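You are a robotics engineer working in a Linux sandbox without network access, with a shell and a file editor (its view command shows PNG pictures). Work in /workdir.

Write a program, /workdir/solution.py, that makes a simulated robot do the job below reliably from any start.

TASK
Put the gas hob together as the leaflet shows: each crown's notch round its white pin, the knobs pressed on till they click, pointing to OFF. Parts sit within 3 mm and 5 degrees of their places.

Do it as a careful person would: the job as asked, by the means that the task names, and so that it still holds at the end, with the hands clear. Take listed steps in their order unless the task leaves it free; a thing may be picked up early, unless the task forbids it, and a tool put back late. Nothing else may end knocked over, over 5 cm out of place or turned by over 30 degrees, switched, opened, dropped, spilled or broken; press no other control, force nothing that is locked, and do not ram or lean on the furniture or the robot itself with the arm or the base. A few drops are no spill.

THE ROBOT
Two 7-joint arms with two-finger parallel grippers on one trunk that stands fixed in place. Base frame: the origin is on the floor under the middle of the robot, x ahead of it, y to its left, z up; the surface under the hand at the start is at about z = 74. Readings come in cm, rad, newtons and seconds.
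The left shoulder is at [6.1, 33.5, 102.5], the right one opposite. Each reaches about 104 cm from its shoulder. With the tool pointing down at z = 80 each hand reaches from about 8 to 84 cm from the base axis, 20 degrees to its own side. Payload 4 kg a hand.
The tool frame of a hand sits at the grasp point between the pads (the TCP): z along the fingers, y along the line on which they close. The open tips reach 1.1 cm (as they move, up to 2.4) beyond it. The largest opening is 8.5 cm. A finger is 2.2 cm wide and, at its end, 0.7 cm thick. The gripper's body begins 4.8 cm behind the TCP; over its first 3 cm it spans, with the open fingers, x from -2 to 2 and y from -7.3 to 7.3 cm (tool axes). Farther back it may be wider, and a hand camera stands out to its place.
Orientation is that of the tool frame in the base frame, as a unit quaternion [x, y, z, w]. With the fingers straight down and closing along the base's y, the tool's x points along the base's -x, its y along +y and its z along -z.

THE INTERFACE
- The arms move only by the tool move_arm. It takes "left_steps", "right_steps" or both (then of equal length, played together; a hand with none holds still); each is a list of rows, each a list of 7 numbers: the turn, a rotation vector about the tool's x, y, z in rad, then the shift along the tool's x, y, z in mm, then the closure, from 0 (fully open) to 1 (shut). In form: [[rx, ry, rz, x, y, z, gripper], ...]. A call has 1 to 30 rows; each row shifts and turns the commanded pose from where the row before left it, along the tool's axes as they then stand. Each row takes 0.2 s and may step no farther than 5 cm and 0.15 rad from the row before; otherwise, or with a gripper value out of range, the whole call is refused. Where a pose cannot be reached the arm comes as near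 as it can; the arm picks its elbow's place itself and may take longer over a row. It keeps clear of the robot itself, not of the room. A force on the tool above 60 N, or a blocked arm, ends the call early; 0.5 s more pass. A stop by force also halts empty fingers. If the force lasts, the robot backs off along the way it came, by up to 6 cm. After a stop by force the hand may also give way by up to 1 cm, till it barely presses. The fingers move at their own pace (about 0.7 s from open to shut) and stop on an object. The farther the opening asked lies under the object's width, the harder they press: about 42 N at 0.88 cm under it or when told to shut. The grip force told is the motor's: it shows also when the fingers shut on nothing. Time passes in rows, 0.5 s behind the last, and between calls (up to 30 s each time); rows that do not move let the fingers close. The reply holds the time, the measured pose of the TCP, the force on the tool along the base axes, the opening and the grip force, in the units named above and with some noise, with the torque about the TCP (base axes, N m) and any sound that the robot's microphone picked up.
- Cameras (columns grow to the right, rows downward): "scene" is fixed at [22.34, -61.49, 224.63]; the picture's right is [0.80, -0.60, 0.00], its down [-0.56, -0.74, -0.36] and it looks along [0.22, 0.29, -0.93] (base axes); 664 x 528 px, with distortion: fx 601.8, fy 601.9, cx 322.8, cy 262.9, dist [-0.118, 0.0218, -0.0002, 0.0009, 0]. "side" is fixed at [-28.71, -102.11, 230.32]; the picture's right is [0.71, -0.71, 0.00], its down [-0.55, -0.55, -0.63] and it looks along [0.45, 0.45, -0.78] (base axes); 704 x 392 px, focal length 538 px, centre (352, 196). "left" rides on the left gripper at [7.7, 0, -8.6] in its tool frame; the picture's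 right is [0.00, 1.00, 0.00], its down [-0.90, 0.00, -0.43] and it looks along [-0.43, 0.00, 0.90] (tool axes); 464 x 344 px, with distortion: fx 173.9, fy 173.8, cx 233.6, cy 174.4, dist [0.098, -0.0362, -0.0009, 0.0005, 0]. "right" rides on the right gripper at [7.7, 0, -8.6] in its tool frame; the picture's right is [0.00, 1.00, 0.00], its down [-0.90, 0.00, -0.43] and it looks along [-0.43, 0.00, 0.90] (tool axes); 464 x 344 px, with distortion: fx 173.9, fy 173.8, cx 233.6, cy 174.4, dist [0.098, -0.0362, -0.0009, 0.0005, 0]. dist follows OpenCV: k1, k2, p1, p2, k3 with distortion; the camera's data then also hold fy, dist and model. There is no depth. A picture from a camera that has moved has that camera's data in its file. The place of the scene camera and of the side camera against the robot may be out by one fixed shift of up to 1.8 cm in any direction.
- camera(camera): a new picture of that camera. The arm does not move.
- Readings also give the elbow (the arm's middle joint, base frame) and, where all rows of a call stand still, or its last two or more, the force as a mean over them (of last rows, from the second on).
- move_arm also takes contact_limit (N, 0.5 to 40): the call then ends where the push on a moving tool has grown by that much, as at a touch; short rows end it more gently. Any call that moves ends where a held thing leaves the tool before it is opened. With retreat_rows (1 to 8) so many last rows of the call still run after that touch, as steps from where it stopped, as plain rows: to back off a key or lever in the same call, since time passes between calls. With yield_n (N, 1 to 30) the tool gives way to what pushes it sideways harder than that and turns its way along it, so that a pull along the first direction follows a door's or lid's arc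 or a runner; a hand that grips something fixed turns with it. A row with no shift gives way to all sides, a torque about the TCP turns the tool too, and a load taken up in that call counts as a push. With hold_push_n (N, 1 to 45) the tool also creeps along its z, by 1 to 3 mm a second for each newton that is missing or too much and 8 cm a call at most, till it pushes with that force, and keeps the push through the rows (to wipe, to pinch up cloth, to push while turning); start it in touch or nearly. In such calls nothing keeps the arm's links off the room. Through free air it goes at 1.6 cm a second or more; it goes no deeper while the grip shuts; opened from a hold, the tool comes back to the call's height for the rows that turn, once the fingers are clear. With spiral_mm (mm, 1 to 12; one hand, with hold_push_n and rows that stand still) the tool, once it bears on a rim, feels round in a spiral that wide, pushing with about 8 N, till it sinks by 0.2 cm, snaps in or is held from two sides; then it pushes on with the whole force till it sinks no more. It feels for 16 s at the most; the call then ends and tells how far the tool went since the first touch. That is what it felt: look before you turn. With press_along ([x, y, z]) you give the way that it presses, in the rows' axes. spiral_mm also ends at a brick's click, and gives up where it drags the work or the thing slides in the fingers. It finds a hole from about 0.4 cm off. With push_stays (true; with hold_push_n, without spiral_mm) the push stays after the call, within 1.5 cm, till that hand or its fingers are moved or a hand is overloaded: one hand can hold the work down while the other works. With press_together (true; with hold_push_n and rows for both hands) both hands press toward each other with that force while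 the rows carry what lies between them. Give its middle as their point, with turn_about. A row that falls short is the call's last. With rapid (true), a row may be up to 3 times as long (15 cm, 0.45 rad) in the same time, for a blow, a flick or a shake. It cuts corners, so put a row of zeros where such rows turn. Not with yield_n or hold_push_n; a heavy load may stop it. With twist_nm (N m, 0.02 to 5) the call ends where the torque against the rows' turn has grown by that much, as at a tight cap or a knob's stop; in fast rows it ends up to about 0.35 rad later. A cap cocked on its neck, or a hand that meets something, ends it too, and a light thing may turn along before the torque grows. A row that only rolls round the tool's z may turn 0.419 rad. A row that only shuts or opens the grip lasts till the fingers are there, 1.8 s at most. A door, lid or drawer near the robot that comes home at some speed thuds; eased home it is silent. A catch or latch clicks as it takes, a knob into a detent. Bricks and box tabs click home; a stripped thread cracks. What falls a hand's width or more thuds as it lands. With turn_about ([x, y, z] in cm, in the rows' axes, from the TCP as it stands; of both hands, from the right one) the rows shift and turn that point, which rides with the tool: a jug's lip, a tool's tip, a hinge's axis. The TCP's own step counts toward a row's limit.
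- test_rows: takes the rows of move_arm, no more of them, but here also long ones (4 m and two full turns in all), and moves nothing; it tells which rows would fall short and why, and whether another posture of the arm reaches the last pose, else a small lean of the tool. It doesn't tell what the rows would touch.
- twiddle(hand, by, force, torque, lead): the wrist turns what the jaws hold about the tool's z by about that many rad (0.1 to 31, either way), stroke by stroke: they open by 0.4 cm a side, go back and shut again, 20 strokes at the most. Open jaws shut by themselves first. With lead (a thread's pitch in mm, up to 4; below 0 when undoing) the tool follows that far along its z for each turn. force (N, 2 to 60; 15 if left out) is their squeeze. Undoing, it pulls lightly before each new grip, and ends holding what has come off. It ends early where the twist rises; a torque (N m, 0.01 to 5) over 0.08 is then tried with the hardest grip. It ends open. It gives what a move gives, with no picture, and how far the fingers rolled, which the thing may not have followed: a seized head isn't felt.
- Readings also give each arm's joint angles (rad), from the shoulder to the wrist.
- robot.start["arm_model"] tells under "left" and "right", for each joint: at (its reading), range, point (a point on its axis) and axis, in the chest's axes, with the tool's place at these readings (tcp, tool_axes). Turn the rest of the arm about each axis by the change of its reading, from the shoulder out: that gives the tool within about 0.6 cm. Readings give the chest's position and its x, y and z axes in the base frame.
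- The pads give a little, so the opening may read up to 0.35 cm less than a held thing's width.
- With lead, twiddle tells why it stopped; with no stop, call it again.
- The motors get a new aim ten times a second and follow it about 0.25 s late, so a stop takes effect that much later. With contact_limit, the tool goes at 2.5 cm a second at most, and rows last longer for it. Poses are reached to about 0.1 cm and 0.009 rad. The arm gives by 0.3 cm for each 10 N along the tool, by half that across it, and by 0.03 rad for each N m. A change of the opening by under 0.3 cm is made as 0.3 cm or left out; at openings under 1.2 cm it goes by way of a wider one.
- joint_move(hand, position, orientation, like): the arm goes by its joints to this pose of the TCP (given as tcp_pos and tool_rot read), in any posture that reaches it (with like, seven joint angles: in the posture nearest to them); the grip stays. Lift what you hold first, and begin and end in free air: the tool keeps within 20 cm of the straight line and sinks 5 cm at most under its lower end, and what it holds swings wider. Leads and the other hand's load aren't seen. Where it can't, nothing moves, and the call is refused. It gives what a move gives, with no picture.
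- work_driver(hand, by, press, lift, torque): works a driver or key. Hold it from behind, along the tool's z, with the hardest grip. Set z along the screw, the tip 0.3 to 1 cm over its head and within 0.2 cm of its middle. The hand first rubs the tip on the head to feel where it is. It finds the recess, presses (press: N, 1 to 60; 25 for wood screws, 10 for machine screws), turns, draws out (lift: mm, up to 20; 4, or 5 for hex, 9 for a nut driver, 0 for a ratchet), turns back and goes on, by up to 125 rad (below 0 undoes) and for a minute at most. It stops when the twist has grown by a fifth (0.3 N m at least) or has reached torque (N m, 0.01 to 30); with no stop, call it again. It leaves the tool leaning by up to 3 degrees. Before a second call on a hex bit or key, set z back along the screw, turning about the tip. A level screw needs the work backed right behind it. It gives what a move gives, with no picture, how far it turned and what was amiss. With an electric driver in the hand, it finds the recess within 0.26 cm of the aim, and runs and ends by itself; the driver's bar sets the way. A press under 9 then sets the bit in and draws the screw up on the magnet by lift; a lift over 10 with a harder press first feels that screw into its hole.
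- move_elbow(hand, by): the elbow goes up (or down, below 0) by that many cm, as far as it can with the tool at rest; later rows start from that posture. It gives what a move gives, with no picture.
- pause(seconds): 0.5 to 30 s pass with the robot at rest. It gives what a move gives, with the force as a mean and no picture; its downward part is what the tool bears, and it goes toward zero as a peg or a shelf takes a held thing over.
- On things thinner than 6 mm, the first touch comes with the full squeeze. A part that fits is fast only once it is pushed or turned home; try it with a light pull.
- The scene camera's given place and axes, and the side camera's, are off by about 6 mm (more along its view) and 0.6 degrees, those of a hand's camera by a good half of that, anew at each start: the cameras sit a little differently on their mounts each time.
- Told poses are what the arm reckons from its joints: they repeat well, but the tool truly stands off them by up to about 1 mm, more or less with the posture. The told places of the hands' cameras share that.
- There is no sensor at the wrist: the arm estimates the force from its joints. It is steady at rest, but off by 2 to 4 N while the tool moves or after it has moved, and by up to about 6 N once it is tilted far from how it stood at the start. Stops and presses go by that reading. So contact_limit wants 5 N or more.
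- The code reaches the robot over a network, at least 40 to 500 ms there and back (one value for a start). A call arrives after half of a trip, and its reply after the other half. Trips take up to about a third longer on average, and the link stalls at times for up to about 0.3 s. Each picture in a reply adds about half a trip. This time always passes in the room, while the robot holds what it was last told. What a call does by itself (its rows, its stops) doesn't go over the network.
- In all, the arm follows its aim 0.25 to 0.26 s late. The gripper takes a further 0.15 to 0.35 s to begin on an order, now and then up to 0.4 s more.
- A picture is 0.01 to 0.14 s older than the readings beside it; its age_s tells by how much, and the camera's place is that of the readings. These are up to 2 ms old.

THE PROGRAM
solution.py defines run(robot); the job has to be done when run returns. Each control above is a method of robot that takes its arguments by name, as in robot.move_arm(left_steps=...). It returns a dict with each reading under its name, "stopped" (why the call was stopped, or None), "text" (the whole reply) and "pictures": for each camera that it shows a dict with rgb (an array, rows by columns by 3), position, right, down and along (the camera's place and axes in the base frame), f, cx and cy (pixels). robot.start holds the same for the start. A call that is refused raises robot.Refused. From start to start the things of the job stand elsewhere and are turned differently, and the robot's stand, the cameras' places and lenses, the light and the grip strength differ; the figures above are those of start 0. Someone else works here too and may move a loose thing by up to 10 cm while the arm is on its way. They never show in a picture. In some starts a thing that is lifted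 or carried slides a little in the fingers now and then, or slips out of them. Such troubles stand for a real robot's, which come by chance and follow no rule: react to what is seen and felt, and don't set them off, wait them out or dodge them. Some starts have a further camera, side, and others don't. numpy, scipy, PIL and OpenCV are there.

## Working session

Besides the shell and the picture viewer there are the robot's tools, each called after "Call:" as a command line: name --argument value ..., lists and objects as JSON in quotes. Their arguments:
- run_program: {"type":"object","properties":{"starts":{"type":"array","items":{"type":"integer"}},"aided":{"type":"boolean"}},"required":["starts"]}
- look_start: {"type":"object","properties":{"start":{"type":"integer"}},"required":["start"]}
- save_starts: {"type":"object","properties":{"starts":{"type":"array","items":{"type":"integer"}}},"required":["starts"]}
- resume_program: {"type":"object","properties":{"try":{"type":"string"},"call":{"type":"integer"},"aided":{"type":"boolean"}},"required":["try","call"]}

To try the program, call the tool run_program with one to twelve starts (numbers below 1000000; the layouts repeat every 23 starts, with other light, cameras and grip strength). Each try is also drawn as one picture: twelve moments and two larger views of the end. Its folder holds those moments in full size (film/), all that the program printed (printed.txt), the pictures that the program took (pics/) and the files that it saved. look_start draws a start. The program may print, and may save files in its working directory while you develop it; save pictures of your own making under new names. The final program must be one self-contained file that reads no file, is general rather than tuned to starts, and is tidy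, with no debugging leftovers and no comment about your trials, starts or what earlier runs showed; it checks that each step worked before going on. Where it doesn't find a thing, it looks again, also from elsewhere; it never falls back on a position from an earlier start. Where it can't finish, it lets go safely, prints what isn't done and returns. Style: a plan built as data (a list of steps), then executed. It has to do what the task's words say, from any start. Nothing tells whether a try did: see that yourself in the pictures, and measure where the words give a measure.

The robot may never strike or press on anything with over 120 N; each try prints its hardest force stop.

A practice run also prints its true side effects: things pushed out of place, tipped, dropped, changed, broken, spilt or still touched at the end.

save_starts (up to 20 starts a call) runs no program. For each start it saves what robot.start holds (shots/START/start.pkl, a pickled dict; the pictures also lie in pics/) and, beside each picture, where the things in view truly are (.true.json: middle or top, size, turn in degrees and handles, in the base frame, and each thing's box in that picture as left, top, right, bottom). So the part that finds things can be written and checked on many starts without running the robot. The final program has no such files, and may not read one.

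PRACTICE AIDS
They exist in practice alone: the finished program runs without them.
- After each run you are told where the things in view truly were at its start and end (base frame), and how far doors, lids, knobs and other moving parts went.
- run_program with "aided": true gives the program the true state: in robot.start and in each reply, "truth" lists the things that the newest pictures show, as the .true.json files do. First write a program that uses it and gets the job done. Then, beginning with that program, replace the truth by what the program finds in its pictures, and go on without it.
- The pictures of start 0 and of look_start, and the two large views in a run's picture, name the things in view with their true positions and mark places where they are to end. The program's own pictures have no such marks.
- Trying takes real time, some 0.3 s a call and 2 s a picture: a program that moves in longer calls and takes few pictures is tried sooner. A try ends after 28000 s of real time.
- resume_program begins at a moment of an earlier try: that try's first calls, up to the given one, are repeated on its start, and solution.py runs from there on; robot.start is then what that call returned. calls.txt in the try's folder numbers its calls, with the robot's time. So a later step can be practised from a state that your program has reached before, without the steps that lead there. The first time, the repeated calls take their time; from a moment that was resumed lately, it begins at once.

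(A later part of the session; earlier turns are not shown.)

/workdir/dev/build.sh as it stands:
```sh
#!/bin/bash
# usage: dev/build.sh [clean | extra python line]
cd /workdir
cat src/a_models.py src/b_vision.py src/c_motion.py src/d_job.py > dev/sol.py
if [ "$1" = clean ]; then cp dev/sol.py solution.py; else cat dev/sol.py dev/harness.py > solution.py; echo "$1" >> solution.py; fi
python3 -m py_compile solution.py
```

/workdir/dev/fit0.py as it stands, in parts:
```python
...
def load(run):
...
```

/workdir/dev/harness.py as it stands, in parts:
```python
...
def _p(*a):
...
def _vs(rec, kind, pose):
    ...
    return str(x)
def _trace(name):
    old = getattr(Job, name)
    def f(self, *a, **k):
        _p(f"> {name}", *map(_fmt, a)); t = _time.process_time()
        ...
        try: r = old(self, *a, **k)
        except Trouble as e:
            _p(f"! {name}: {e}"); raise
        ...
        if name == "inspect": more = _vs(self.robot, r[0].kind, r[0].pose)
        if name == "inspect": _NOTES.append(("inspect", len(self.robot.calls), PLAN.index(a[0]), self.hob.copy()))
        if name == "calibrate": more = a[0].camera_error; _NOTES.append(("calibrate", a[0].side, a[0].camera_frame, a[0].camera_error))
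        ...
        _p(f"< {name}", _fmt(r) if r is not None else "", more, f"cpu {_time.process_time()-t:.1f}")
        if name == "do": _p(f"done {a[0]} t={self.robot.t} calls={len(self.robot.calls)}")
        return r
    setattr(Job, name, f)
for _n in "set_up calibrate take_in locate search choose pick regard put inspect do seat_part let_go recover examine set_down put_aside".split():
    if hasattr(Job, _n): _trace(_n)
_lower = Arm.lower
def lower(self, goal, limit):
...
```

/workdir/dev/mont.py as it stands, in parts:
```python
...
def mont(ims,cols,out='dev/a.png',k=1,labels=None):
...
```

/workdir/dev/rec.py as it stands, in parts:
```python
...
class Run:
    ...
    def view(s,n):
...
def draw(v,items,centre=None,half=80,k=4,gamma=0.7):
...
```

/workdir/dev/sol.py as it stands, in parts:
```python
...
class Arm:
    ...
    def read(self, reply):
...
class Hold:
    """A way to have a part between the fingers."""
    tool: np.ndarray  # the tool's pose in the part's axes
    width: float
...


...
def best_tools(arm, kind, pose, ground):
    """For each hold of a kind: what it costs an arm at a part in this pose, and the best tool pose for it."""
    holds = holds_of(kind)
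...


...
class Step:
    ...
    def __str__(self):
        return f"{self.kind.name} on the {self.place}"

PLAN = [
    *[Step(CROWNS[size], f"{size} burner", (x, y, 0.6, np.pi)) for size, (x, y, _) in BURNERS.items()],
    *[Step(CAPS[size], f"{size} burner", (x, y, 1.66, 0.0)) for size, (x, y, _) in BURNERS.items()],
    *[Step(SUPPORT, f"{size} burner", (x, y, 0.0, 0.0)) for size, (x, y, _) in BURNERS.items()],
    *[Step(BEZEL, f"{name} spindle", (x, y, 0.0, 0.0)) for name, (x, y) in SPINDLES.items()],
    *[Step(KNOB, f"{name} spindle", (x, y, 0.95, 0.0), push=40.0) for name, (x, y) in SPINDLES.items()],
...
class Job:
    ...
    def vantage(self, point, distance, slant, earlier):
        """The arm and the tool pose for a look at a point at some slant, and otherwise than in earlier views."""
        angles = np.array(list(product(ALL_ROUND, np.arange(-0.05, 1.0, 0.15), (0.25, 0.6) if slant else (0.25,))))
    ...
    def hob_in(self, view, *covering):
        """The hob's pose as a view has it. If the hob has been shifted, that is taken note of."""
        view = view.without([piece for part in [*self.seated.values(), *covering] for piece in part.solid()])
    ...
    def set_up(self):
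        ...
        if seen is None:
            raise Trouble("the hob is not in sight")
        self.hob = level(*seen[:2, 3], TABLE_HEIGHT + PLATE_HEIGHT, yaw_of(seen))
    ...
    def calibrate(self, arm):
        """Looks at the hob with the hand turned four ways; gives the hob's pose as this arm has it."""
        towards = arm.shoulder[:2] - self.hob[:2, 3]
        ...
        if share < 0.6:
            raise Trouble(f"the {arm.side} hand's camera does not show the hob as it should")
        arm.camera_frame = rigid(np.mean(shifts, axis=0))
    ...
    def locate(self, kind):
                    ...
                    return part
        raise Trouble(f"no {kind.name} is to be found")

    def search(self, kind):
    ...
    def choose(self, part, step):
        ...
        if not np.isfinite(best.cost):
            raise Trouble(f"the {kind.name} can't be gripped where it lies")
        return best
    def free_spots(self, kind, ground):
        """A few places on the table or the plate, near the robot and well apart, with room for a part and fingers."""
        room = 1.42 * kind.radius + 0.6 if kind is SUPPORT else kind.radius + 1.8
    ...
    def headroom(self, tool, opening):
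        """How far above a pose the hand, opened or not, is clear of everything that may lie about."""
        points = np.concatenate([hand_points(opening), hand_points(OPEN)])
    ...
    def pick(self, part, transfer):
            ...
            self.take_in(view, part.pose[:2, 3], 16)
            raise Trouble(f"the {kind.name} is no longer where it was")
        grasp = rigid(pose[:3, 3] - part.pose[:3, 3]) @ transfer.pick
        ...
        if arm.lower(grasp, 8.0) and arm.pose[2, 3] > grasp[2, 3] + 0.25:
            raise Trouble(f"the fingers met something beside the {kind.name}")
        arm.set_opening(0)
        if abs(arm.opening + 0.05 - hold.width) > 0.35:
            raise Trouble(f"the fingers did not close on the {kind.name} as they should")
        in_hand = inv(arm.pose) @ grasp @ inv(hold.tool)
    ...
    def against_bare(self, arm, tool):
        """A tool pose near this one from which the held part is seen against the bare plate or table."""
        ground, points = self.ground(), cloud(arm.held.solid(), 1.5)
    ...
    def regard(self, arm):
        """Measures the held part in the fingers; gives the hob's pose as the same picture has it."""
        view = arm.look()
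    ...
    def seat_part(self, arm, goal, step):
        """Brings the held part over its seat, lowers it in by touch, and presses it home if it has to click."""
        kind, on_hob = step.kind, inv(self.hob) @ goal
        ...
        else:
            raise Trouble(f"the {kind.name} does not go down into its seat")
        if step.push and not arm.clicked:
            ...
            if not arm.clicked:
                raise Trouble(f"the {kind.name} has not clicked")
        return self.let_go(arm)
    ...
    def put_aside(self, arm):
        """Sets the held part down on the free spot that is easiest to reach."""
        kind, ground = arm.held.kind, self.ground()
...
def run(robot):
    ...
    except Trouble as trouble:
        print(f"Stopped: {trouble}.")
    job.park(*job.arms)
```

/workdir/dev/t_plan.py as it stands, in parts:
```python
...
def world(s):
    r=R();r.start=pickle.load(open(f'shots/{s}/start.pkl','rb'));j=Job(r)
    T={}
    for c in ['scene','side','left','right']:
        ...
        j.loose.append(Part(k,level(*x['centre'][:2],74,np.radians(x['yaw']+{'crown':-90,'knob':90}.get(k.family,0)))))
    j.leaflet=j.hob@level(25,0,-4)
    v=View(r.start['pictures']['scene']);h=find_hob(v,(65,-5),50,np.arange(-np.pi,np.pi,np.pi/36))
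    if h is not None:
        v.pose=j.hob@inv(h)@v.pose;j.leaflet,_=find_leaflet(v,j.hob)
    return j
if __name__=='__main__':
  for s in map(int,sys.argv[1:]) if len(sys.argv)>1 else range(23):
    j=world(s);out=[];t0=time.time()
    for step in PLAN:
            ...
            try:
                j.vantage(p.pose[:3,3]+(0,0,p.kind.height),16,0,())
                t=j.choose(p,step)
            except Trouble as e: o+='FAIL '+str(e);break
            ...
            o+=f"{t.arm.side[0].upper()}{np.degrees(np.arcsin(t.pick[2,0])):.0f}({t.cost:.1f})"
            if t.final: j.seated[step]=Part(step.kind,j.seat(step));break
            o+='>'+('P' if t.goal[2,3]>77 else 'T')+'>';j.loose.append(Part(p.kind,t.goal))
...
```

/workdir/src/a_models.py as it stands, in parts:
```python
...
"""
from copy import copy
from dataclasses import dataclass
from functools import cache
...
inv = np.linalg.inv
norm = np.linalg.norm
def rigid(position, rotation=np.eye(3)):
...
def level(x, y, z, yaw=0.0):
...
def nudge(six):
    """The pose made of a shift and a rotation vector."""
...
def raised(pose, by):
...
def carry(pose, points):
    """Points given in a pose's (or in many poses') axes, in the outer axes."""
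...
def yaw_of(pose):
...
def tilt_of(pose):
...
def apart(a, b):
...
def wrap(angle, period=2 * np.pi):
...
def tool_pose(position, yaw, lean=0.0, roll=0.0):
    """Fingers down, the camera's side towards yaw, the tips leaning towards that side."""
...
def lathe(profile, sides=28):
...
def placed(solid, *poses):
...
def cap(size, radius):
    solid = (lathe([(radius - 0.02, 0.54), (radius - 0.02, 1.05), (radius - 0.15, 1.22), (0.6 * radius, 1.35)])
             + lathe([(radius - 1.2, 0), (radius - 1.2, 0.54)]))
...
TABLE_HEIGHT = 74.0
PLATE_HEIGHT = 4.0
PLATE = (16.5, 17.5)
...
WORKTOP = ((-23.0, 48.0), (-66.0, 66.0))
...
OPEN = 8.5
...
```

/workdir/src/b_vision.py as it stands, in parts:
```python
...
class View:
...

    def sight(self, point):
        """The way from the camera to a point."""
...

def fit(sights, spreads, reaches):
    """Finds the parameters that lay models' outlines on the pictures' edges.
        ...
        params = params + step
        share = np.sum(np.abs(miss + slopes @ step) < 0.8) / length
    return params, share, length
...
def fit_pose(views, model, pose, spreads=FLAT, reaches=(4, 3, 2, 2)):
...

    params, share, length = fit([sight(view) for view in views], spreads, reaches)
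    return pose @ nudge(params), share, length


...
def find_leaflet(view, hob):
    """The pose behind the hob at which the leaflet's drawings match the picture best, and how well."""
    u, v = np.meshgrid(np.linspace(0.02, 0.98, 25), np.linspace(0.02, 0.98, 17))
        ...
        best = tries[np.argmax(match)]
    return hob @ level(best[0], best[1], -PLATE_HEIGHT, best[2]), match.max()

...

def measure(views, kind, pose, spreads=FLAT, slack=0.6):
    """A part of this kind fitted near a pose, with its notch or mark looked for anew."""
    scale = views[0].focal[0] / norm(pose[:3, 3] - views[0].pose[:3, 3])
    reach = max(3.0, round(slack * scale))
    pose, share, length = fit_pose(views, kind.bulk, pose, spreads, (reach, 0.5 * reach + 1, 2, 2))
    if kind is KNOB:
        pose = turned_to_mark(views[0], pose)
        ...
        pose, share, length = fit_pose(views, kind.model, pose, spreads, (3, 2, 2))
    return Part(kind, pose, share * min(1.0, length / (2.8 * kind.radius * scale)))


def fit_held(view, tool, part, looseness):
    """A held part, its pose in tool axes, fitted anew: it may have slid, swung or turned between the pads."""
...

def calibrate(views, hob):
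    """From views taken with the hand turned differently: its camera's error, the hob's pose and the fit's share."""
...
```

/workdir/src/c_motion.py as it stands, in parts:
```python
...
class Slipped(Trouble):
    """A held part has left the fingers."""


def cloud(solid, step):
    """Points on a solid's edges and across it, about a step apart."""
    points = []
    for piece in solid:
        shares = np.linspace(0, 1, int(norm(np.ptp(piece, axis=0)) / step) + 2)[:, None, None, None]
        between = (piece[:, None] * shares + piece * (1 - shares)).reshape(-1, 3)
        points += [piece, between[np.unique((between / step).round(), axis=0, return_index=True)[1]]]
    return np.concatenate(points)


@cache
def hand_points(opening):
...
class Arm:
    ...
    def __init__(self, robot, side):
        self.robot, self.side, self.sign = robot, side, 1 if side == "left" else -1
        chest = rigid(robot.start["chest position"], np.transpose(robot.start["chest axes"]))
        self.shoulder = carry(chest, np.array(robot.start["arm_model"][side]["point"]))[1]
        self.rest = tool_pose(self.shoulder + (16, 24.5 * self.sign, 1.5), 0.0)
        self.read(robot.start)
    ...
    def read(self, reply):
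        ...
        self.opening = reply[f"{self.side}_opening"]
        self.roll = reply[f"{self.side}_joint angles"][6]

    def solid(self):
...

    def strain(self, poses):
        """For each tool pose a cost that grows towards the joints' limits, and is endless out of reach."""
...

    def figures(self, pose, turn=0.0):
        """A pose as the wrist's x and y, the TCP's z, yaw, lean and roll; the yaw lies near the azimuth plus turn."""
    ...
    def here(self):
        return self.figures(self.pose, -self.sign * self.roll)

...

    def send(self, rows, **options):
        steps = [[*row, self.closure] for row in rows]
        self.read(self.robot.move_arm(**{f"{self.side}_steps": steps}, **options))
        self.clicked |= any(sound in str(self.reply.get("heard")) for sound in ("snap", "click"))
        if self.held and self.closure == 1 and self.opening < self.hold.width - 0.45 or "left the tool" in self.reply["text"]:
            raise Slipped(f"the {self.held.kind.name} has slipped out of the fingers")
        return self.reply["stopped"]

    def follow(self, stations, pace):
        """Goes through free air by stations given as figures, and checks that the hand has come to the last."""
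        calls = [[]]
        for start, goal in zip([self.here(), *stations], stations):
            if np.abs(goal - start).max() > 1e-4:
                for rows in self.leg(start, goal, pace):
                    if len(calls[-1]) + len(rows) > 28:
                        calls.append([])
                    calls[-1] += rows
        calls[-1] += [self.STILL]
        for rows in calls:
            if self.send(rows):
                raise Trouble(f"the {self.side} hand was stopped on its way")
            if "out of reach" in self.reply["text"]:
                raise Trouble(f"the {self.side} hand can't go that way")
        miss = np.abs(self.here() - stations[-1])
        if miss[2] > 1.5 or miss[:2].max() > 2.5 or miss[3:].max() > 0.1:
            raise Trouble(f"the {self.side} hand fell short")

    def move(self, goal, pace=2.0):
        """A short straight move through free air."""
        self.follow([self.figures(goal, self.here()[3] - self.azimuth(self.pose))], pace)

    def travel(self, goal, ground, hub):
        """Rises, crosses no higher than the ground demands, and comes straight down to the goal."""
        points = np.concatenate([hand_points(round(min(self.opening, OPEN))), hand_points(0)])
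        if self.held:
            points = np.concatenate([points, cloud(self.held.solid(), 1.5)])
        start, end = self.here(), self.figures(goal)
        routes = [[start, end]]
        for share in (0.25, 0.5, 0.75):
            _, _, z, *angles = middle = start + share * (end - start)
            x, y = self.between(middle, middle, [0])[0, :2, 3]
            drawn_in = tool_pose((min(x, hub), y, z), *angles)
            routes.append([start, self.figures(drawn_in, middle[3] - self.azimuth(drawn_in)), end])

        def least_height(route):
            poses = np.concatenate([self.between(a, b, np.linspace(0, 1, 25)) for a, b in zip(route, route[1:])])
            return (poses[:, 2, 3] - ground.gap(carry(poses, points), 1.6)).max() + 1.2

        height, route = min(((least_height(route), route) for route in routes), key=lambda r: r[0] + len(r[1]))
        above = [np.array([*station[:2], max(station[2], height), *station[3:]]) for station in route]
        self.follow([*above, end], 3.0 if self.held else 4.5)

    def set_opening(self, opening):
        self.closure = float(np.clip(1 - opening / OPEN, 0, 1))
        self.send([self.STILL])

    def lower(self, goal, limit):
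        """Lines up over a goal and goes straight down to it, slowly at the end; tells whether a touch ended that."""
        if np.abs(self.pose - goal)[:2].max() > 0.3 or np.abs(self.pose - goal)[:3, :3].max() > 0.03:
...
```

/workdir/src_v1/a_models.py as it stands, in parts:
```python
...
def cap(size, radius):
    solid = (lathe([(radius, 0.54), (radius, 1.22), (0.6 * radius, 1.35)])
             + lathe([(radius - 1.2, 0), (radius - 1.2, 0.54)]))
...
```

```bash
cd /workdir; g() { grep -E "^  #.*move_arm $2" $1 | sed -E "s/ F \[[^]]*\] op [^ ]* [^ ]*//; s/move_arm [a-z]* //; s/\{[^}]*\}//" | cut -c1-110; }; g runs/011_start11/trace.txt left | sed -n 14,36p; echo; g runs/011_start9/trace.txt left | awk -F'#' '{split($2,a," "); if (a[1]>105 && a[1]<190) print}' | awk 'NR%2==0'; python3 - <<'EOF'
import pickle
s=pickle.load(open('shots/0/start.pkl','rb'))
m=s['arm_model']['left']
for k,v in m.items(): print(k,v)
EOF
echo; grep -A12 -m1 "^! pick" runs/011_start9/trace.txt | grep -E '^[<>]' | cut -c1-250; grep -A12 -m1 "^! pick" runs/011_start15/trace.txt | grep -E '^[<>]'| cut -c1-250
```

```text
  #33 n=5  t 88.9 [72.8, 3.55, 82.84] q [0.34, 1.1, -0.27, 0.76, 0.3, 1.12, -0.28] 
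  #34 n=7  t 91.1 [73.15, 3.57, 84.95] q [0.28, 1.04, -0.35, 0.86, 0.32, 1.03, -0.03] 
  #36 n=9  t 94.2 [81.0, 23.38, 81.23] q [0.08, 1.14, -0.2, 0.72, 0.25, 1.05, -0.24] 
  #38 n=15  t 100.1 [85.89, 23.87, 81.6] q [-0.35, 1.47, -0.96, 0.52, 0.1, 1.04, 1.39] 
  #40 n=1  t 102.0 [85.91, 23.87, 81.63] q [-0.35, 1.47, -0.96, 0.53, 0.1, 1.04, 1.39] 
  #41 n=16  t 106.0 [85.85, 24.0, 76.45] q [-0.35, 1.55, -0.96, 0.51, 0.1, 1.0, 1.45] 
  #42 n=1  t 108.1 [85.95, 24.02, 76.54] q [-0.35, 1.55, -0.99, 0.5, 0.15, 1.01, 1.42] 
  #43 n=22  t 113.5 [56.33, 3.34, 83.16] q [0.91, 0.82, -0.01, 1.85, -1.6, -0.79, 0.62] 
  #45 n=11  t 117.2 [56.39, 3.13, 81.07] q [0.91, 0.87, -0.01, 1.82, -1.61, -0.79, 0.61] stopped in row 11 (le
  #46 n=1  t 118.3 [56.39, 3.13, 81.07] q [0.91, 0.87, -0.01, 1.82, -1.62, -0.79, 0.61] 
  #47 n=5  t 120.1 [56.33, 3.13, 83.15] q [0.91, 0.83, -0.02, 1.82, -1.66, -0.8, 0.67] 
  #48 n=14  t 123.9 [58.56, 2.78, 84.71] q [0.14, 1.13, -1.04, 1.05, -2.25, -1.43, 2.66] 
  #50 n=14  t 127.9 [66.88, 45.47, 81.34] q [-0.65, 1.01, -0.9, 1.44, -2.1, -0.91, 2.37] 
  #52 n=15  t 131.6 [72.2, 47.67, 82.44] q [-0.83, 1.53, -1.74, 1.27, -1.53, -1.36, 3.06] left hand out of rea
  #53 n=9  t 134.2 [66.86, 45.15, 81.34] q [-0.77, 1.44, -1.63, 1.44, -1.48, -1.49, 2.2] 
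  #55 n=15  t 137.4 [72.2, 47.4, 82.28] q [-0.84, 1.51, -1.71, 1.28, -1.55, -1.33, 3.06] left hand out of reac
  #56 n=10  t 140.2 [66.83, 45.33, 81.45] q [-0.77, 1.43, -1.6, 1.43, -1.52, -1.48, 2.21] 
  #58 n=15  t 143.2 [72.21, 47.53, 82.35] q [-0.83, 1.52, -1.73, 1.27, -1.54, -1.35, 3.06] left hand out of re
  #59 n=10  t 146.0 [66.81, 45.25, 81.35] q [-0.78, 1.44, -1.62, 1.45, -1.49, -1.49, 2.2] 
  #61 n=15  t 149.1 [72.18, 47.49, 82.41] q [-0.84, 1.52, -1.72, 1.28, -1.55, -1.34, 3.06] left hand out of re
  #62 n=9  t 151.7 [66.84, 45.26, 81.37] q [-0.77, 1.44, -1.62, 1.44, -1.49, -1.48, 2.2] 
  #64 n=15  t 154.8 [72.15, 47.53, 82.4] q [-0.83, 1.52, -1.72, 1.27, -1.55, -1.34, 3.06] left hand out of rea
  #65 n=9  t 157.4 [66.89, 45.23, 81.33] q [-0.77, 1.44, -1.62, 1.44, -1.49, -1.48, 2.2] 

  #126 n=8  t 321.3 [87.96, 32.7, 82.0] q [0.39, 1.3, 1.04, 0.74, -0.84, 0.93, -0.3] 
  #129 n=10  t 327.3 [87.93, 32.76, 79.94] q [0.39, 1.32, 1.02, 0.76, -0.85, 0.9, -0.29] 
  #131 n=27  t 335.4 [69.33, 3.48, 85.07] q [1.01, 0.99, 0.92, 1.41, -0.84, 0.63, 0.04] 
  #134 n=1  t 341.2 [69.44, 3.42, 83.97] q [1.01, 1.0, 0.91, 1.41, -0.85, 0.6, 0.04] 
  #136 n=19  t 347.4 [72.03, 7.31, 90.41] q [0.49, 1.22, 1.06, 0.35, -1.03, 1.72, -2.03] 
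  #140 n=7  t 356.4 [57.08, 22.4, 81.76] q [0.63, 0.84, 0.74, 1.57, -0.64, 0.99, 0.34] 
  #143 n=10  t 362.0 [57.08, 22.33, 79.74] q [0.61, 0.87, 0.71, 1.57, -0.66, 0.96, 0.34] 
  #145 n=16  t 367.9 [60.35, 3.48, 85.04] q [0.82, 0.99, 0.78, 1.1, -0.66, 1.28, -0.11] 
  #148 n=1  t 373.2 [60.3, 3.48, 83.81] q [0.82, 1.0, 0.77, 1.11, -0.66, 1.27, -0.12] 
  #150 n=9  t 377.3 [60.62, 1.5, 90.22] q [0.75, 0.98, 0.66, 0.85, -0.52, 1.49, 0.26] 
  #171 n=15  t 434.2 [58.56, 35.43, 81.64] q [2.59, -0.92, 2.3, 1.55, 0.76, 1.03, -0.47] 
  #174 n=16  t 440.5 [58.46, 35.37, 76.33] q [2.62, -0.99, 2.37, 1.58, 0.82, 0.92, -0.51] 
  #176 n=28  t 447.6 [56.28, 5.34, 86.06] q [3.06, -1.24, 1.68, 1.31, 1.22, 1.56, -0.66] left hand out of reac
  #178 n=10  t 454.2 [49.1, 17.04, 76.35] q [2.74, -1.35, 1.7, 1.84, 1.39, 1.39, -0.61] stopped in row 9 (left
  #180 n=6  t 457.9 [49.13, 17.03, 81.59] q [2.73, -1.27, 1.62, 1.81, 1.28, 1.44, -0.58] 
  #183 n=16  t 466.1 [22.18, 57.05, 104.0] q [1.11, -0.93, 0.99, 1.93, 0.75, 1.77, -0.19] 
at [0.18221, 0.37943, -0.51557, 1.36747, 0.18553, 1.44304, 2.45149]
range [[-3.05433, 3.05433], [-2.19911, 2.19911], [-3.05433, 3.05433], [0.03491, 2.53073], [-3.05433, 3.05433], [-2.04204, 2.04204], [-3.05433, 3.05433]]
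point [[6.0, 33.0, -12.84], [6.1, 33.53, 0.0], [13.88, 32.74, 19.54], [21.15, 30.84, 39.2], [36.7, 17.18, 36.65], [44.78, 10.47, 35.29], [44.77, 10.47, 18.55]]
axis [[0.0, 0.0, -1.0], [0.1812, 0.9834, 0.0], [0.3642, -0.0671, 0.9289], [0.608, 0.7726, -0.1826], [0.7645, -0.6318, -0.128], [0.6371, 0.7708, 0.0003], [-0.0002, 0.0006, -1.0]]
slides [False, False, False, False, False, False, False]
tcp [44.77, 10.47, 4.34]
tool_axes [[-1.0, 0.0007, 0.0002], [0.0007, 1.0, 0.0006], [-0.0002, 0.0006, -1.0]]

> recover left False
< recover   cpu 0.0
> recover right False
> let_go right
< let_go   cpu 0.0
< recover   cpu 0.0
> locate large cap
> take_in view [ 63.034 -57.24 ] 16
> recover left False
> let_go left
< let_go   cpu 0.0
< recover   cpu 0.0
> recover right False
< recover   cpu 0.0
> locate medium crown
> take_in view [58.896 46.125] 16
```

```bash
cd /workdir; grep -A16 -m1 "^! pick" runs/011_start9/trace.txt | grep -E '^< (take_in|locate)' | cut -c1-250;  grep -A26 -m1 "^! pick" runs/011_start9/trace.txt | grep -E '^< (locate)' | cut -c1-250; grep -A26 -m1 "^! pick" runs/011_start15/trace.txt | grep -E '^< (locate)'| cut -c1-250; ls shots/*/pics/000_side.png | wc -l; python3 dev/mont.py 0.55 4 $(ls shots/*/pics/000_side.png | head -16)
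```

```text
< take_in [<knob [ 52.56 -52.7   73.98] yaw 54.5 tilt 0.0 s 0.95>, <large cap [ 56.11 -64.27  73.98] yaw 1.7 tilt 0.0 s 0.64>]  cpu 0.2
< locate <large cap [ 56.26 -64.16  73.98] yaw -2.3 tilt 0.0 s 0.64> truth [56.2, -64.1, 74.7] yaw -1.0 tilt 0 ERR [ 0.06 -0.06 -0.02] dyaw  cpu 0.4
< locate <medium crown [49.35 47.94 73.97] yaw -154.8 tilt 0.0 s 0.96> truth [49.4, 47.9, 74.8] yaw -64.0 tilt 0 ERR [-0.05  0.04 -0.03] dyaw -0.8 cpu 0.5
23
```

View /workdir/dev/a.png

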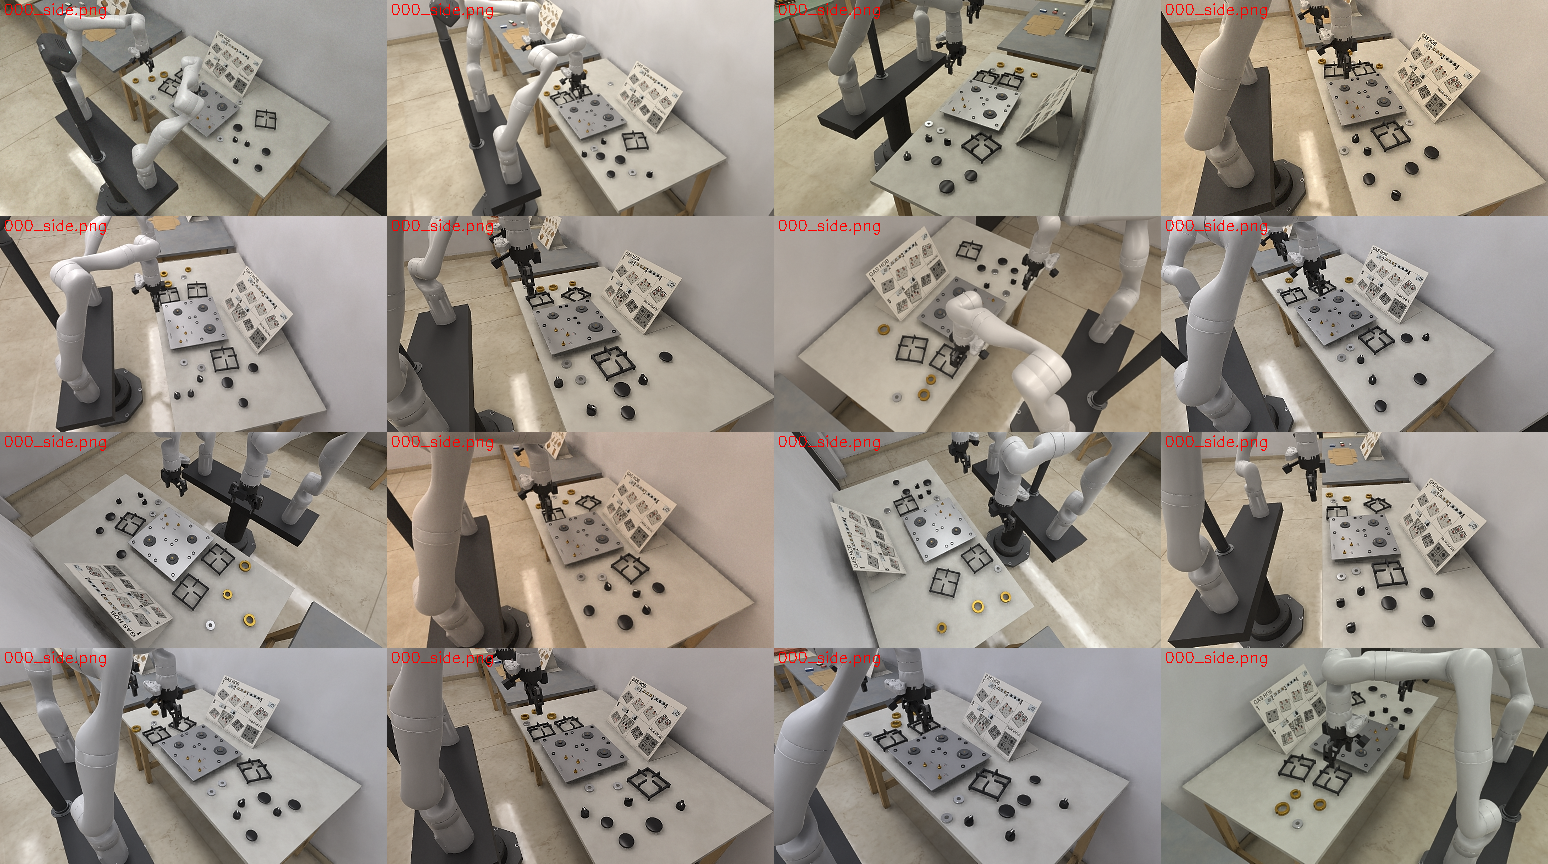

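```bash
cd /workdir; python3 - <<'EOF'
p='src/a_models.py';s=open(p).read()
s=s.replace("lathe([(radius - 0.02, 0.54), (radius - 0.02, 1.05), (radius - 0.15, 1.22), (0.6 * radius, 1.35)])","lathe([(radius, 0.54), (radius, 1.22), (0.6 * radius, 1.35)])")
open(p,'w').write(s)
EOF
dev/build.sh
cat > dev/t_loc.py <<'EOF'
from rec import *
from mont import mont
import sys,collections
out=collections.defaultdict(list);ims=[];labs=[]
for d in sum([sorted(glob.glob(f'/workdir/runs/{int(a):03d}_*')) for a in sys.argv[1:]],[]):
    n,st=re.search(r'(\d+)_start(\d+)',d).groups()
    R=Run(n,st);seen=set()
    for m in re.finditer(r'#(\d+) camera (left|right).*\n> take_in view \[\s*(\S+)\s+(\S+)\s*\] 16',R.trace):
        c=np.array([float(m[3]),float(m[4])]);v=R.view(int(m[1]))
        near=[p for p in v.truth if norm(p.pose[:2,3]-c)<3]
        if not near or tuple(c.round()) in seen: continue
        seen.add(tuple(c.round()));t=near[0]
        q=measure([v],t.kind,level(*t.pose[:2,3]+0.2,t.pose[2,3],yaw_of(t.pose)))
        rival=max([measure([v],k,level(*t.pose[:2,3]+0.2,t.pose[2,3])).share for k in KINDS if k is not t.kind and (k.family==t.kind.family or {k.family,t.kind.family}=={'cap','knob'})]+[0])
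        out[t.kind.family].append([q.share,apart(q.pose,t.pose),abs(np.degrees(wrap(yaw_of(q.pose)-yaw_of(t.pose),t.kind.period))) if t.kind.period else 0,rival])
        if q.share<0.62: ims.append(draw(v,[(t.kind.model if t.kind.family=='crown' else t.kind.bulk,q.pose,(0,0,255))],t.middle(),half=48 if t.kind is not SUPPORT else 96,k=2 if t.kind is SUPPORT else 4));labs.append(f"{n}:{st} #{m[1]} {q.share:.2f}")
for key in sorted(out):
    E=np.array(out[key]);print(key,len(E),'min',E.min(0).round(2),'med',np.median(E,0).round(2),'max',E.max(0).round(2))
print(labs)
if ims: mont(ims[:12],4,labels=labs)
EOF
python3 dev/t_loc.py 10 11
```

```text
bezel 28 min [0.62 0.02 0.   0.  ] med [0.94 0.08 0.   0.  ] max [1.   0.24 0.   0.  ]
cap 45 min [0.99 0.01 0.   0.21] med [1.   0.06 0.   0.27] max [1.   0.22 0.   0.31]
crown 57 min [0.56 0.01 0.   0.25] med [0.97 0.06 0.65 0.36] max [1.   0.25 1.62 0.44]
knob 34 min [0.93 0.02 0.01 0.15] med [0.97 0.07 0.31 0.18] max [1.   0.2  1.09 0.24]
support 27 min [0.9  0.03 0.03 0.  ] med [0.99 0.08 0.25 0.  ] max [1.   0.2  0.78 0.  ]
['010:5 #51 0.56']
```

View /workdir/dev/a.png

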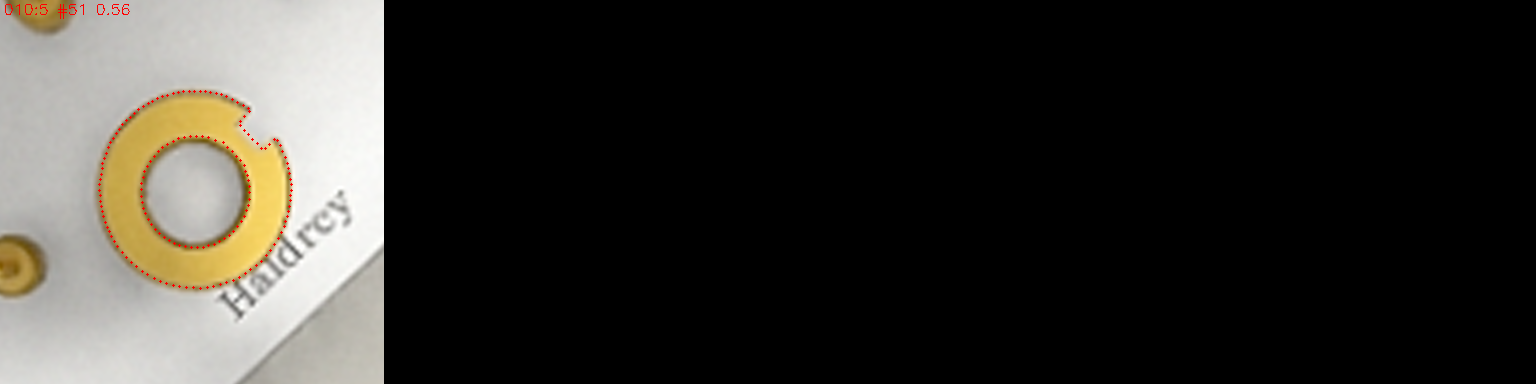

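```bash
cd /workdir; grep -B3 -A9 -m1 "left the tool" runs/011_start4/trace.txt | sed -E 's/ q \[[^]]*\]//' | cut -c1-230; grep -B8 -A4 "^< inspect.*False" runs/011_start*/trace.txt | grep -E "inspect|lower" | cut -c1-250;  grep -B3 -A8 -m1 "^! pick" runs/011_start7/trace.txt | grep -v "#" | cut -c1-250; grep -h "^< inspect" runs/011_start*/trace.txt | wc -l
```

```text
  #28 move_arm left n=1  t 71.8 [59.91, 30.51, 76.55] F [0.5, -0.9, 2.2] op 5.2 50.2 
< pick   cpu 0.1
> seat_part left ([73.01 -6.48 78.56] yaw -179.91) medium crown on the medium burner
  #29 move_arm left n=26  t 74.5 [62.85, 18.83, 83.76] F [1.4, -1.1, 0.8] op 1.04 2.1 stopped in row 11 (left hand): the held thing left the tool; the commanded pose is now the measured one
! seat_part: the medium crown has slipped out of the fingers
> recover left True
> let_go left
  #30 move_arm left n=1  t 76.4 [62.83, 18.79, 83.79] F [0.5, -1.2, 0.2] op 6.47 0.1 
  #31 move_arm left n=5  t 78.0 [62.83, 18.85, 85.83] F [0.6, -2.9, -0.8] op 6.47 0.0 
< let_go <medium crown [62.72 18.52 81.18] yaw 84.4 tilt 0.3 s 1.00> truth [64.1, 26.4, 74.8] yaw 156.0 tilt 0 ERR [-1.38 -7.88  7.18] dyaw 18.4 cpu 0.0
< recover   cpu 0.0
> recover right True
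< recover   cpu 0.0
runs/011_start14/trace.txt-> inspect large cap on the large burner
runs/011_start14/trace.txt:< inspect [<large cap [ 78.19 -13.44  79.83] yaw -1.4 tilt 4.8 s 0.64>, False] truth [78.1, -13.5, 80.3] yaw -41.0 tilt 0 ERR [0.15 0.07 0.23] dyaw  cpu 0.2
> take_in view [49.16  11.995] 16
< take_in [<knob [56.79 12.23 73.97] yaw -87.9 tilt 0.0 s 0.98>]  cpu 0.2
! pick: the knob is no longer where it was
> recover left False
< recover   cpu 0.0
> recover right False
< recover   cpu 0.0
> locate knob
> take_in view [56.792 12.229] 16
124
```

```bash
cd /workdir; python3 - <<'EOF'
p='src/b_vision.py';s=open(p).read()
s=s.replace('''    def sight(self, point):''','''    def beyond(self, things):
        """The same view, but for the outlines of known things, each a solid and its pose."""
        view = self.without([])
        for solid, pose in things:
            for pixel in outline(self, solid, inv(self.pose) @ pose)[1].round().astype(int):
                cv2.circle(view.hidden, tuple(pixel), 2, 1, -1)
        return view

    def scale(self, points):
        """Pixels for each cm at some points."""
        return self.focal[0] / norm(points - self.pose[:3, 3], axis=-1)

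    def sight(self, point):''')
s=s.replace('def fit(sights, spreads, reaches):','def fit(sights, spreads, reaches, tolerance=0.8):')
s=s.replace('np.abs(miss + slopes @ step) < 0.8) / length','np.abs(miss + slopes @ step) < tolerance) / length')
s=s.replace('''    params, share, length = fit([sight(view) for view in views], spreads, reaches)
    return pose @ nudge(params), share, length
''','''    tolerance = max(0.8, 0.1 * views[0].scale(pose[:3, 3]))
    params, share, length = fit([sight(view) for view in views], spreads, reaches, tolerance)
    return pose @ nudge(params), share, length
''')
s=s.replace("    scale = views[0].focal[0] / norm(pose[:3, 3] - views[0].pose[:3, 3])\n","    scale = views[0].scale(pose[:3, 3])\n")
s=s.replace("min(1.0, length / (2.8 * kind.radius * scale))","min(1.0, length / (2.8 * kind.radius * scale * len(views)))")
s=s.replace('''def calibrate(views, hob):''','''def attitudes(kind):
    """Rotations that cover the ways in which a fallen part may lie."""
    tilts = {"support": (0, 10, 20, 30), "knob": (0, 30, 60, 90, 130, 180)}.get(kind.family, (0, 20, 38, 55, 70))
    for tilt in tilts:
        for way in range(0, 360, 45 if tilt < 30 or kind is SUPPORT else 30) if tilt % 180 else (0,):
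            for turn in range(0, 90, 9) if kind is SUPPORT else (0,):
                yield Rotation.from_euler("ZYZ", [way, tilt, turn - way], degrees=True).as_matrix()


def find_fallen(views, kind, middles):
    """The part that fits several views best, lying anyhow with its middle near one of many points."""
    tone, solid = kind.bulk[0]
    centre, sights = middles.mean(0), []
    for view in views:
        smooth = cv2.GaussianBlur(view.tones.get(tone, view.tones["dark"]), (0, 0), 1.8)
        slope = cv2.Sobel(smooth, -1, 1, 0) + 1j * cv2.Sobel(smooth, -1, 0, 1)
        slope *= (view.hidden == 0) / (np.abs(slope) + (8 if tone == "any" else 25))
        whole = view.without([])
        whole.hidden[:] = 0
        sights.append((whole, np.pad(slope, 1), view.project(middles), view.scale(middles) / view.scale(centre)))
    starts = []
    for rotation in attitudes(kind):
        lying = rigid((0, 0, 0), rotation) @ level(0, 0, -kind.height / 2)
        scores = np.zeros(len(middles))
        for view, slope, places, sizes in sights:
            _, pixels, normals = outline(view, solid, inv(view.pose) @ rigid(centre) @ lying)
            for k in np.linspace(0, len(pixels), 40, endpoint=False).astype(int) if len(pixels) else ():
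                at = places + np.outer(sizes, pixels[k] - view.project(centre[None])[0])
                column, row = np.clip(at + 1.5, 0, view.size + 1).astype(int).T
                rise = (slope[row, column] * complex(normals[k, 0], -normals[k, 1])).real
                scores += np.abs(rise) if tone == "any" else rise
        starts.append((scores.max(), rigid(middles[scores.argmax()]) @ lying))
    parts = [measure(views, kind, pose, FREE) for _, pose in sorted(starts, key=lambda start: -start[0])[:12]]
    best = max(parts, key=lambda part: part.share)
    if kind is KNOB:
        for pose, turn in product([part.pose for part in parts[:4]], np.radians(range(0, 360, 30))):
            parts.append(measure(views, kind, pose @ level(0, 0, 0, turn), FREE, rough=False))
    return max(parts, key=lambda part: part.share)


def calibrate(views, hob):''')
a=s.index('def measure(');b=s.index('def fit_held(')
s=s[:a]+'''def measure(views, kind, pose, spreads=FLAT, rough=True):
    """A part of this kind fitted near a pose; if that is a rough one, its notch or mark is looked for anew."""
    scale = views[0].scale(pose[:3, 3])
    reach = max(3.0, round(0.6 * scale))
    model = kind.bulk if rough else kind.model
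    pose, share, length = fit_pose(views, model, pose, spreads, (reach, 0.5 * reach + 1, 2, 2))
    if rough and kind.family in ("knob", "crown"):
        pose = turned_to_mark(views[0], pose) if kind is KNOB else turned_to_notch(views[0], kind, pose)
        if kind is KNOB or scale > 7:
            pose, share, length = fit_pose(views, kind.model, pose, spreads, (3, 2, 2))
    return Part(kind, pose, share * min(1.0, length / (2.8 * kind.radius * scale * len(views))))


'''+s[b:]
s=s.replace("    best = max(parts, key=lambda part: part.share)\n    if kind is KNOB:","    if kind is KNOB:")
open(p,'w').write(s)

p='src/c_motion.py';s=open(p).read()
s=s.replace('''    """A held part has left the fingers."""
''','''    """A held part has left the fingers."""

    def __init__(self, part):
        super().__init__(f"the {part.kind.name} has slipped out of the fingers")
        self.part = part


class Hemmed(Trouble):
    """There is no room for the fingers about a part."""


class Hopeless(Exception):
    """The job can't be finished."""
''')
s=s.replace("self.rest = tool_pose(self.shoulder + (16, 24.5 * self.sign, 1.5), 0.0)","self.rest = tool_pose(self.shoulder + (16, 37 * self.sign, -5), 0.4 * self.sign)")
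s=s.replace('''        self.roll = reply[f"{self.side}_joint angles"][6]
''','''        self.joints = reply[f"{self.side}_joint angles"]

    def call(self, control, **arguments):
        try:
            self.read(getattr(self.robot, control)(**arguments))
        except self.robot.Refused as refusal:
            raise Trouble(f"the {self.side} arm has refused a move ({refusal})") from refusal
''')
a=s.index('    def strain(');b=s.index('    def figures(')
s=s[:a]+'''    def bend(self, poses):
        """For each tool pose the angle between forearm and tool, the elbow being up."""
        wrist = self.wrist(poses)
        span, azimuth = norm(wrist, axis=-1), self.azimuth(poses)
        at_wrist = (span ** 2 + self.FORE ** 2 - self.UPPER ** 2) / (2 * span * self.FORE)
        slope = np.arcsin(wrist[..., 2] / span) - np.arccos(np.clip(at_wrist, -1, 1))
        forearm = np.stack([np.cos(slope) * np.cos(azimuth), np.cos(slope) * np.sin(azimuth), np.sin(slope)], -1)
        return np.arccos(np.clip((forearm * poses[..., :3, 2]).sum(-1), -1, 1))

    def strain(self, poses):
        """For each tool pose a cost that grows towards the joints' limits, and is endless out of reach."""
        span, bend = norm(self.wrist(poses), axis=-1), self.bend(poses)
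        turn = np.abs(wrap(yaw_of(poses) - self.azimuth(poses)))
        cost = (0.05 * turn ** 2 + np.maximum(turn - 2.2, 0) + 0.1 * np.maximum(span - 68, 0)
                + 6 * np.maximum(0.4 - bend, 0) + 2 * np.maximum(bend - 1.7, 0) + 20 * poses[..., 2, 1] ** 2)
        return np.where((span < 72) & (span > 27) & (bend < 1.87) & (turn < 2.5), cost, np.inf)

'''+s[b:]
s=s.replace("return self.figures(self.pose, -self.sign * self.roll)","return self.figures(self.pose, 0.0 if self.twisted() else -self.sign * self.joints[6])")
a=s.index('    def send(');b=s.index('    def follow(')
s=s[:a]+'''    def send(self, rows, **options):
        self.call("move_arm", **{f"{self.side}_steps": [[*row, self.closure] for row in rows]}, **options)
        self.clicked |= any(sound in str(self.reply.get("heard")) for sound in ("snap", "click"))
        if self.held and (self.opening < self.hold.width - 0.45 or "left the tool" in self.reply["text"]):
            raise Slipped(self.release())
        return self.reply["stopped"]

    def release(self):
        """Gives the held part as it stands in the room, and no longer counts it as held."""
        part, self.held = Part(self.held.kind, self.pose @ self.held.pose), None
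        return part

    def twisted(self):
        """Whether the shoulder or the wrist has gone over to its other side."""
        return self.joints[1] < 0 or self.joints[5] < 0

    def settle(self):
        """Brings an arm with an empty hand back to its usual posture, the elbow up, if it has strayed from that."""
        if self.twisted():
            nearer = -0.3 * self.wrist(self.pose)[:2] * (norm(self.wrist(self.pose)[:2]) > 50)
            for shift in ((0, 0, 6), (*nearer, max(self.shoulder[2] + 2 - self.pose[2, 3], 0))):
                with suppress(Trouble):
                    self.move(rigid(shift) @ self.pose, 4.0)
            if self.pose[2, 3] > self.shoulder[2] - 5:
                self.call("joint_move", hand=self.side, position=self.rest[:3, 3].tolist(),
                          orientation=Rotation.from_matrix(self.rest[:3, :3]).as_quat().tolist(),
                          like=[-float(self.azimuth(self.rest)), 0.3, 0.0, 1.8, 0.0, 1.0, 0.0])
        elif abs(self.joints[2]) > 0.6:
            self.call("move_elbow", hand=self.side, by=15.0)

'''+s[b:]
a=s.index('    def travel(');b=s.index('    def set_opening(')
s=s[:a]+'''    def travel(self, goal, ground, hub):
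        """Rises, crosses no higher than the ground demands, and comes straight down to the goal."""
        points = np.concatenate([hand_points(round(min(self.opening, OPEN))), hand_points(0)])
        if self.held:
            points = np.concatenate([points, cloud(self.held.solid(), 1.5)])
        else:
            self.settle()
        start, end = self.here(), self.figures(goal)
        routes = [[start, end]]
        for share, upright in product((0.25, 0.5, 0.75), (False, True)):
            _, _, z, yaw, lean, roll = middle = start + share * (end - start)
            x, y = self.between(middle, middle, [0])[0, :2, 3]
            drawn_in = tool_pose((min(x, hub), y, z), yaw, 0.0 if upright else lean, roll)
            routes.append([start, self.figures(drawn_in, yaw - self.azimuth(drawn_in)), end])

        def rated(route):
            poses = np.concatenate([self.between(a, b, np.linspace(0, 1, 25)) for a, b in zip(route, route[1:])])
            height = (poses[:, 2, 3] - ground.gap(carry(poses, points), 1.6)).max() + 1.2
            poses[:, 2, 3] = np.maximum(poses[:, 2, 3], height)
            awkward = 40 * max(0.4 - self.bend(poses).min(), 0) + 10 * np.isinf(self.strain(poses)).mean()
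            return height + len(route) + awkward, height, route

        _, height, route = min(map(rated, routes), key=lambda rating: rating[0])
        above = [np.array([*station[:2], max(station[2], height), *station[3:]]) for station in route]
        self.follow([*above, end], 3.0 if self.held else 4.5)

'''+s[b:]
open(p,'w').write(s)
p='src/a_models.py';s=open(p).read()
s=s.replace("from copy import copy\n","from collections import Counter\nfrom contextlib import suppress\nfrom copy import copy\n")
open(p,'w').write(s)
EOF
cat > src/d_job.py <<'EOF'


# ---------------------------------------------------------------------------------------- holds

ALL_ROUND = np.radians(range(-180, 180, 15))


@dataclass(eq=False)
class Hold:
    """A way to have a part between the fingers."""
    tool: np.ndarray  # the tool's pose in the part's axes
    width: float
    slack: float  # how much wider the fingers stand before and after
    cost: float
    final: bool  # whether the part can be seated in this hold


def holds_at(point, yaws, width, slack, final=True, leans=(0, 10, 20, 30, 40, 50, -10, -20)):
    """Holds whose pads reach down to a point, at each of some yaws and leans."""
    holds = []
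    for yaw, lean in product(yaws, np.radians(leans)):
        tips = level(*point, yaw) @ tool_pose((PAD * np.sin(lean), 0, PAD * abs(np.sin(lean))), 0, lean)
        cost = 4 * lean ** 2 + 0.5 * abs(lean) + (0.0 if final else 0.3)
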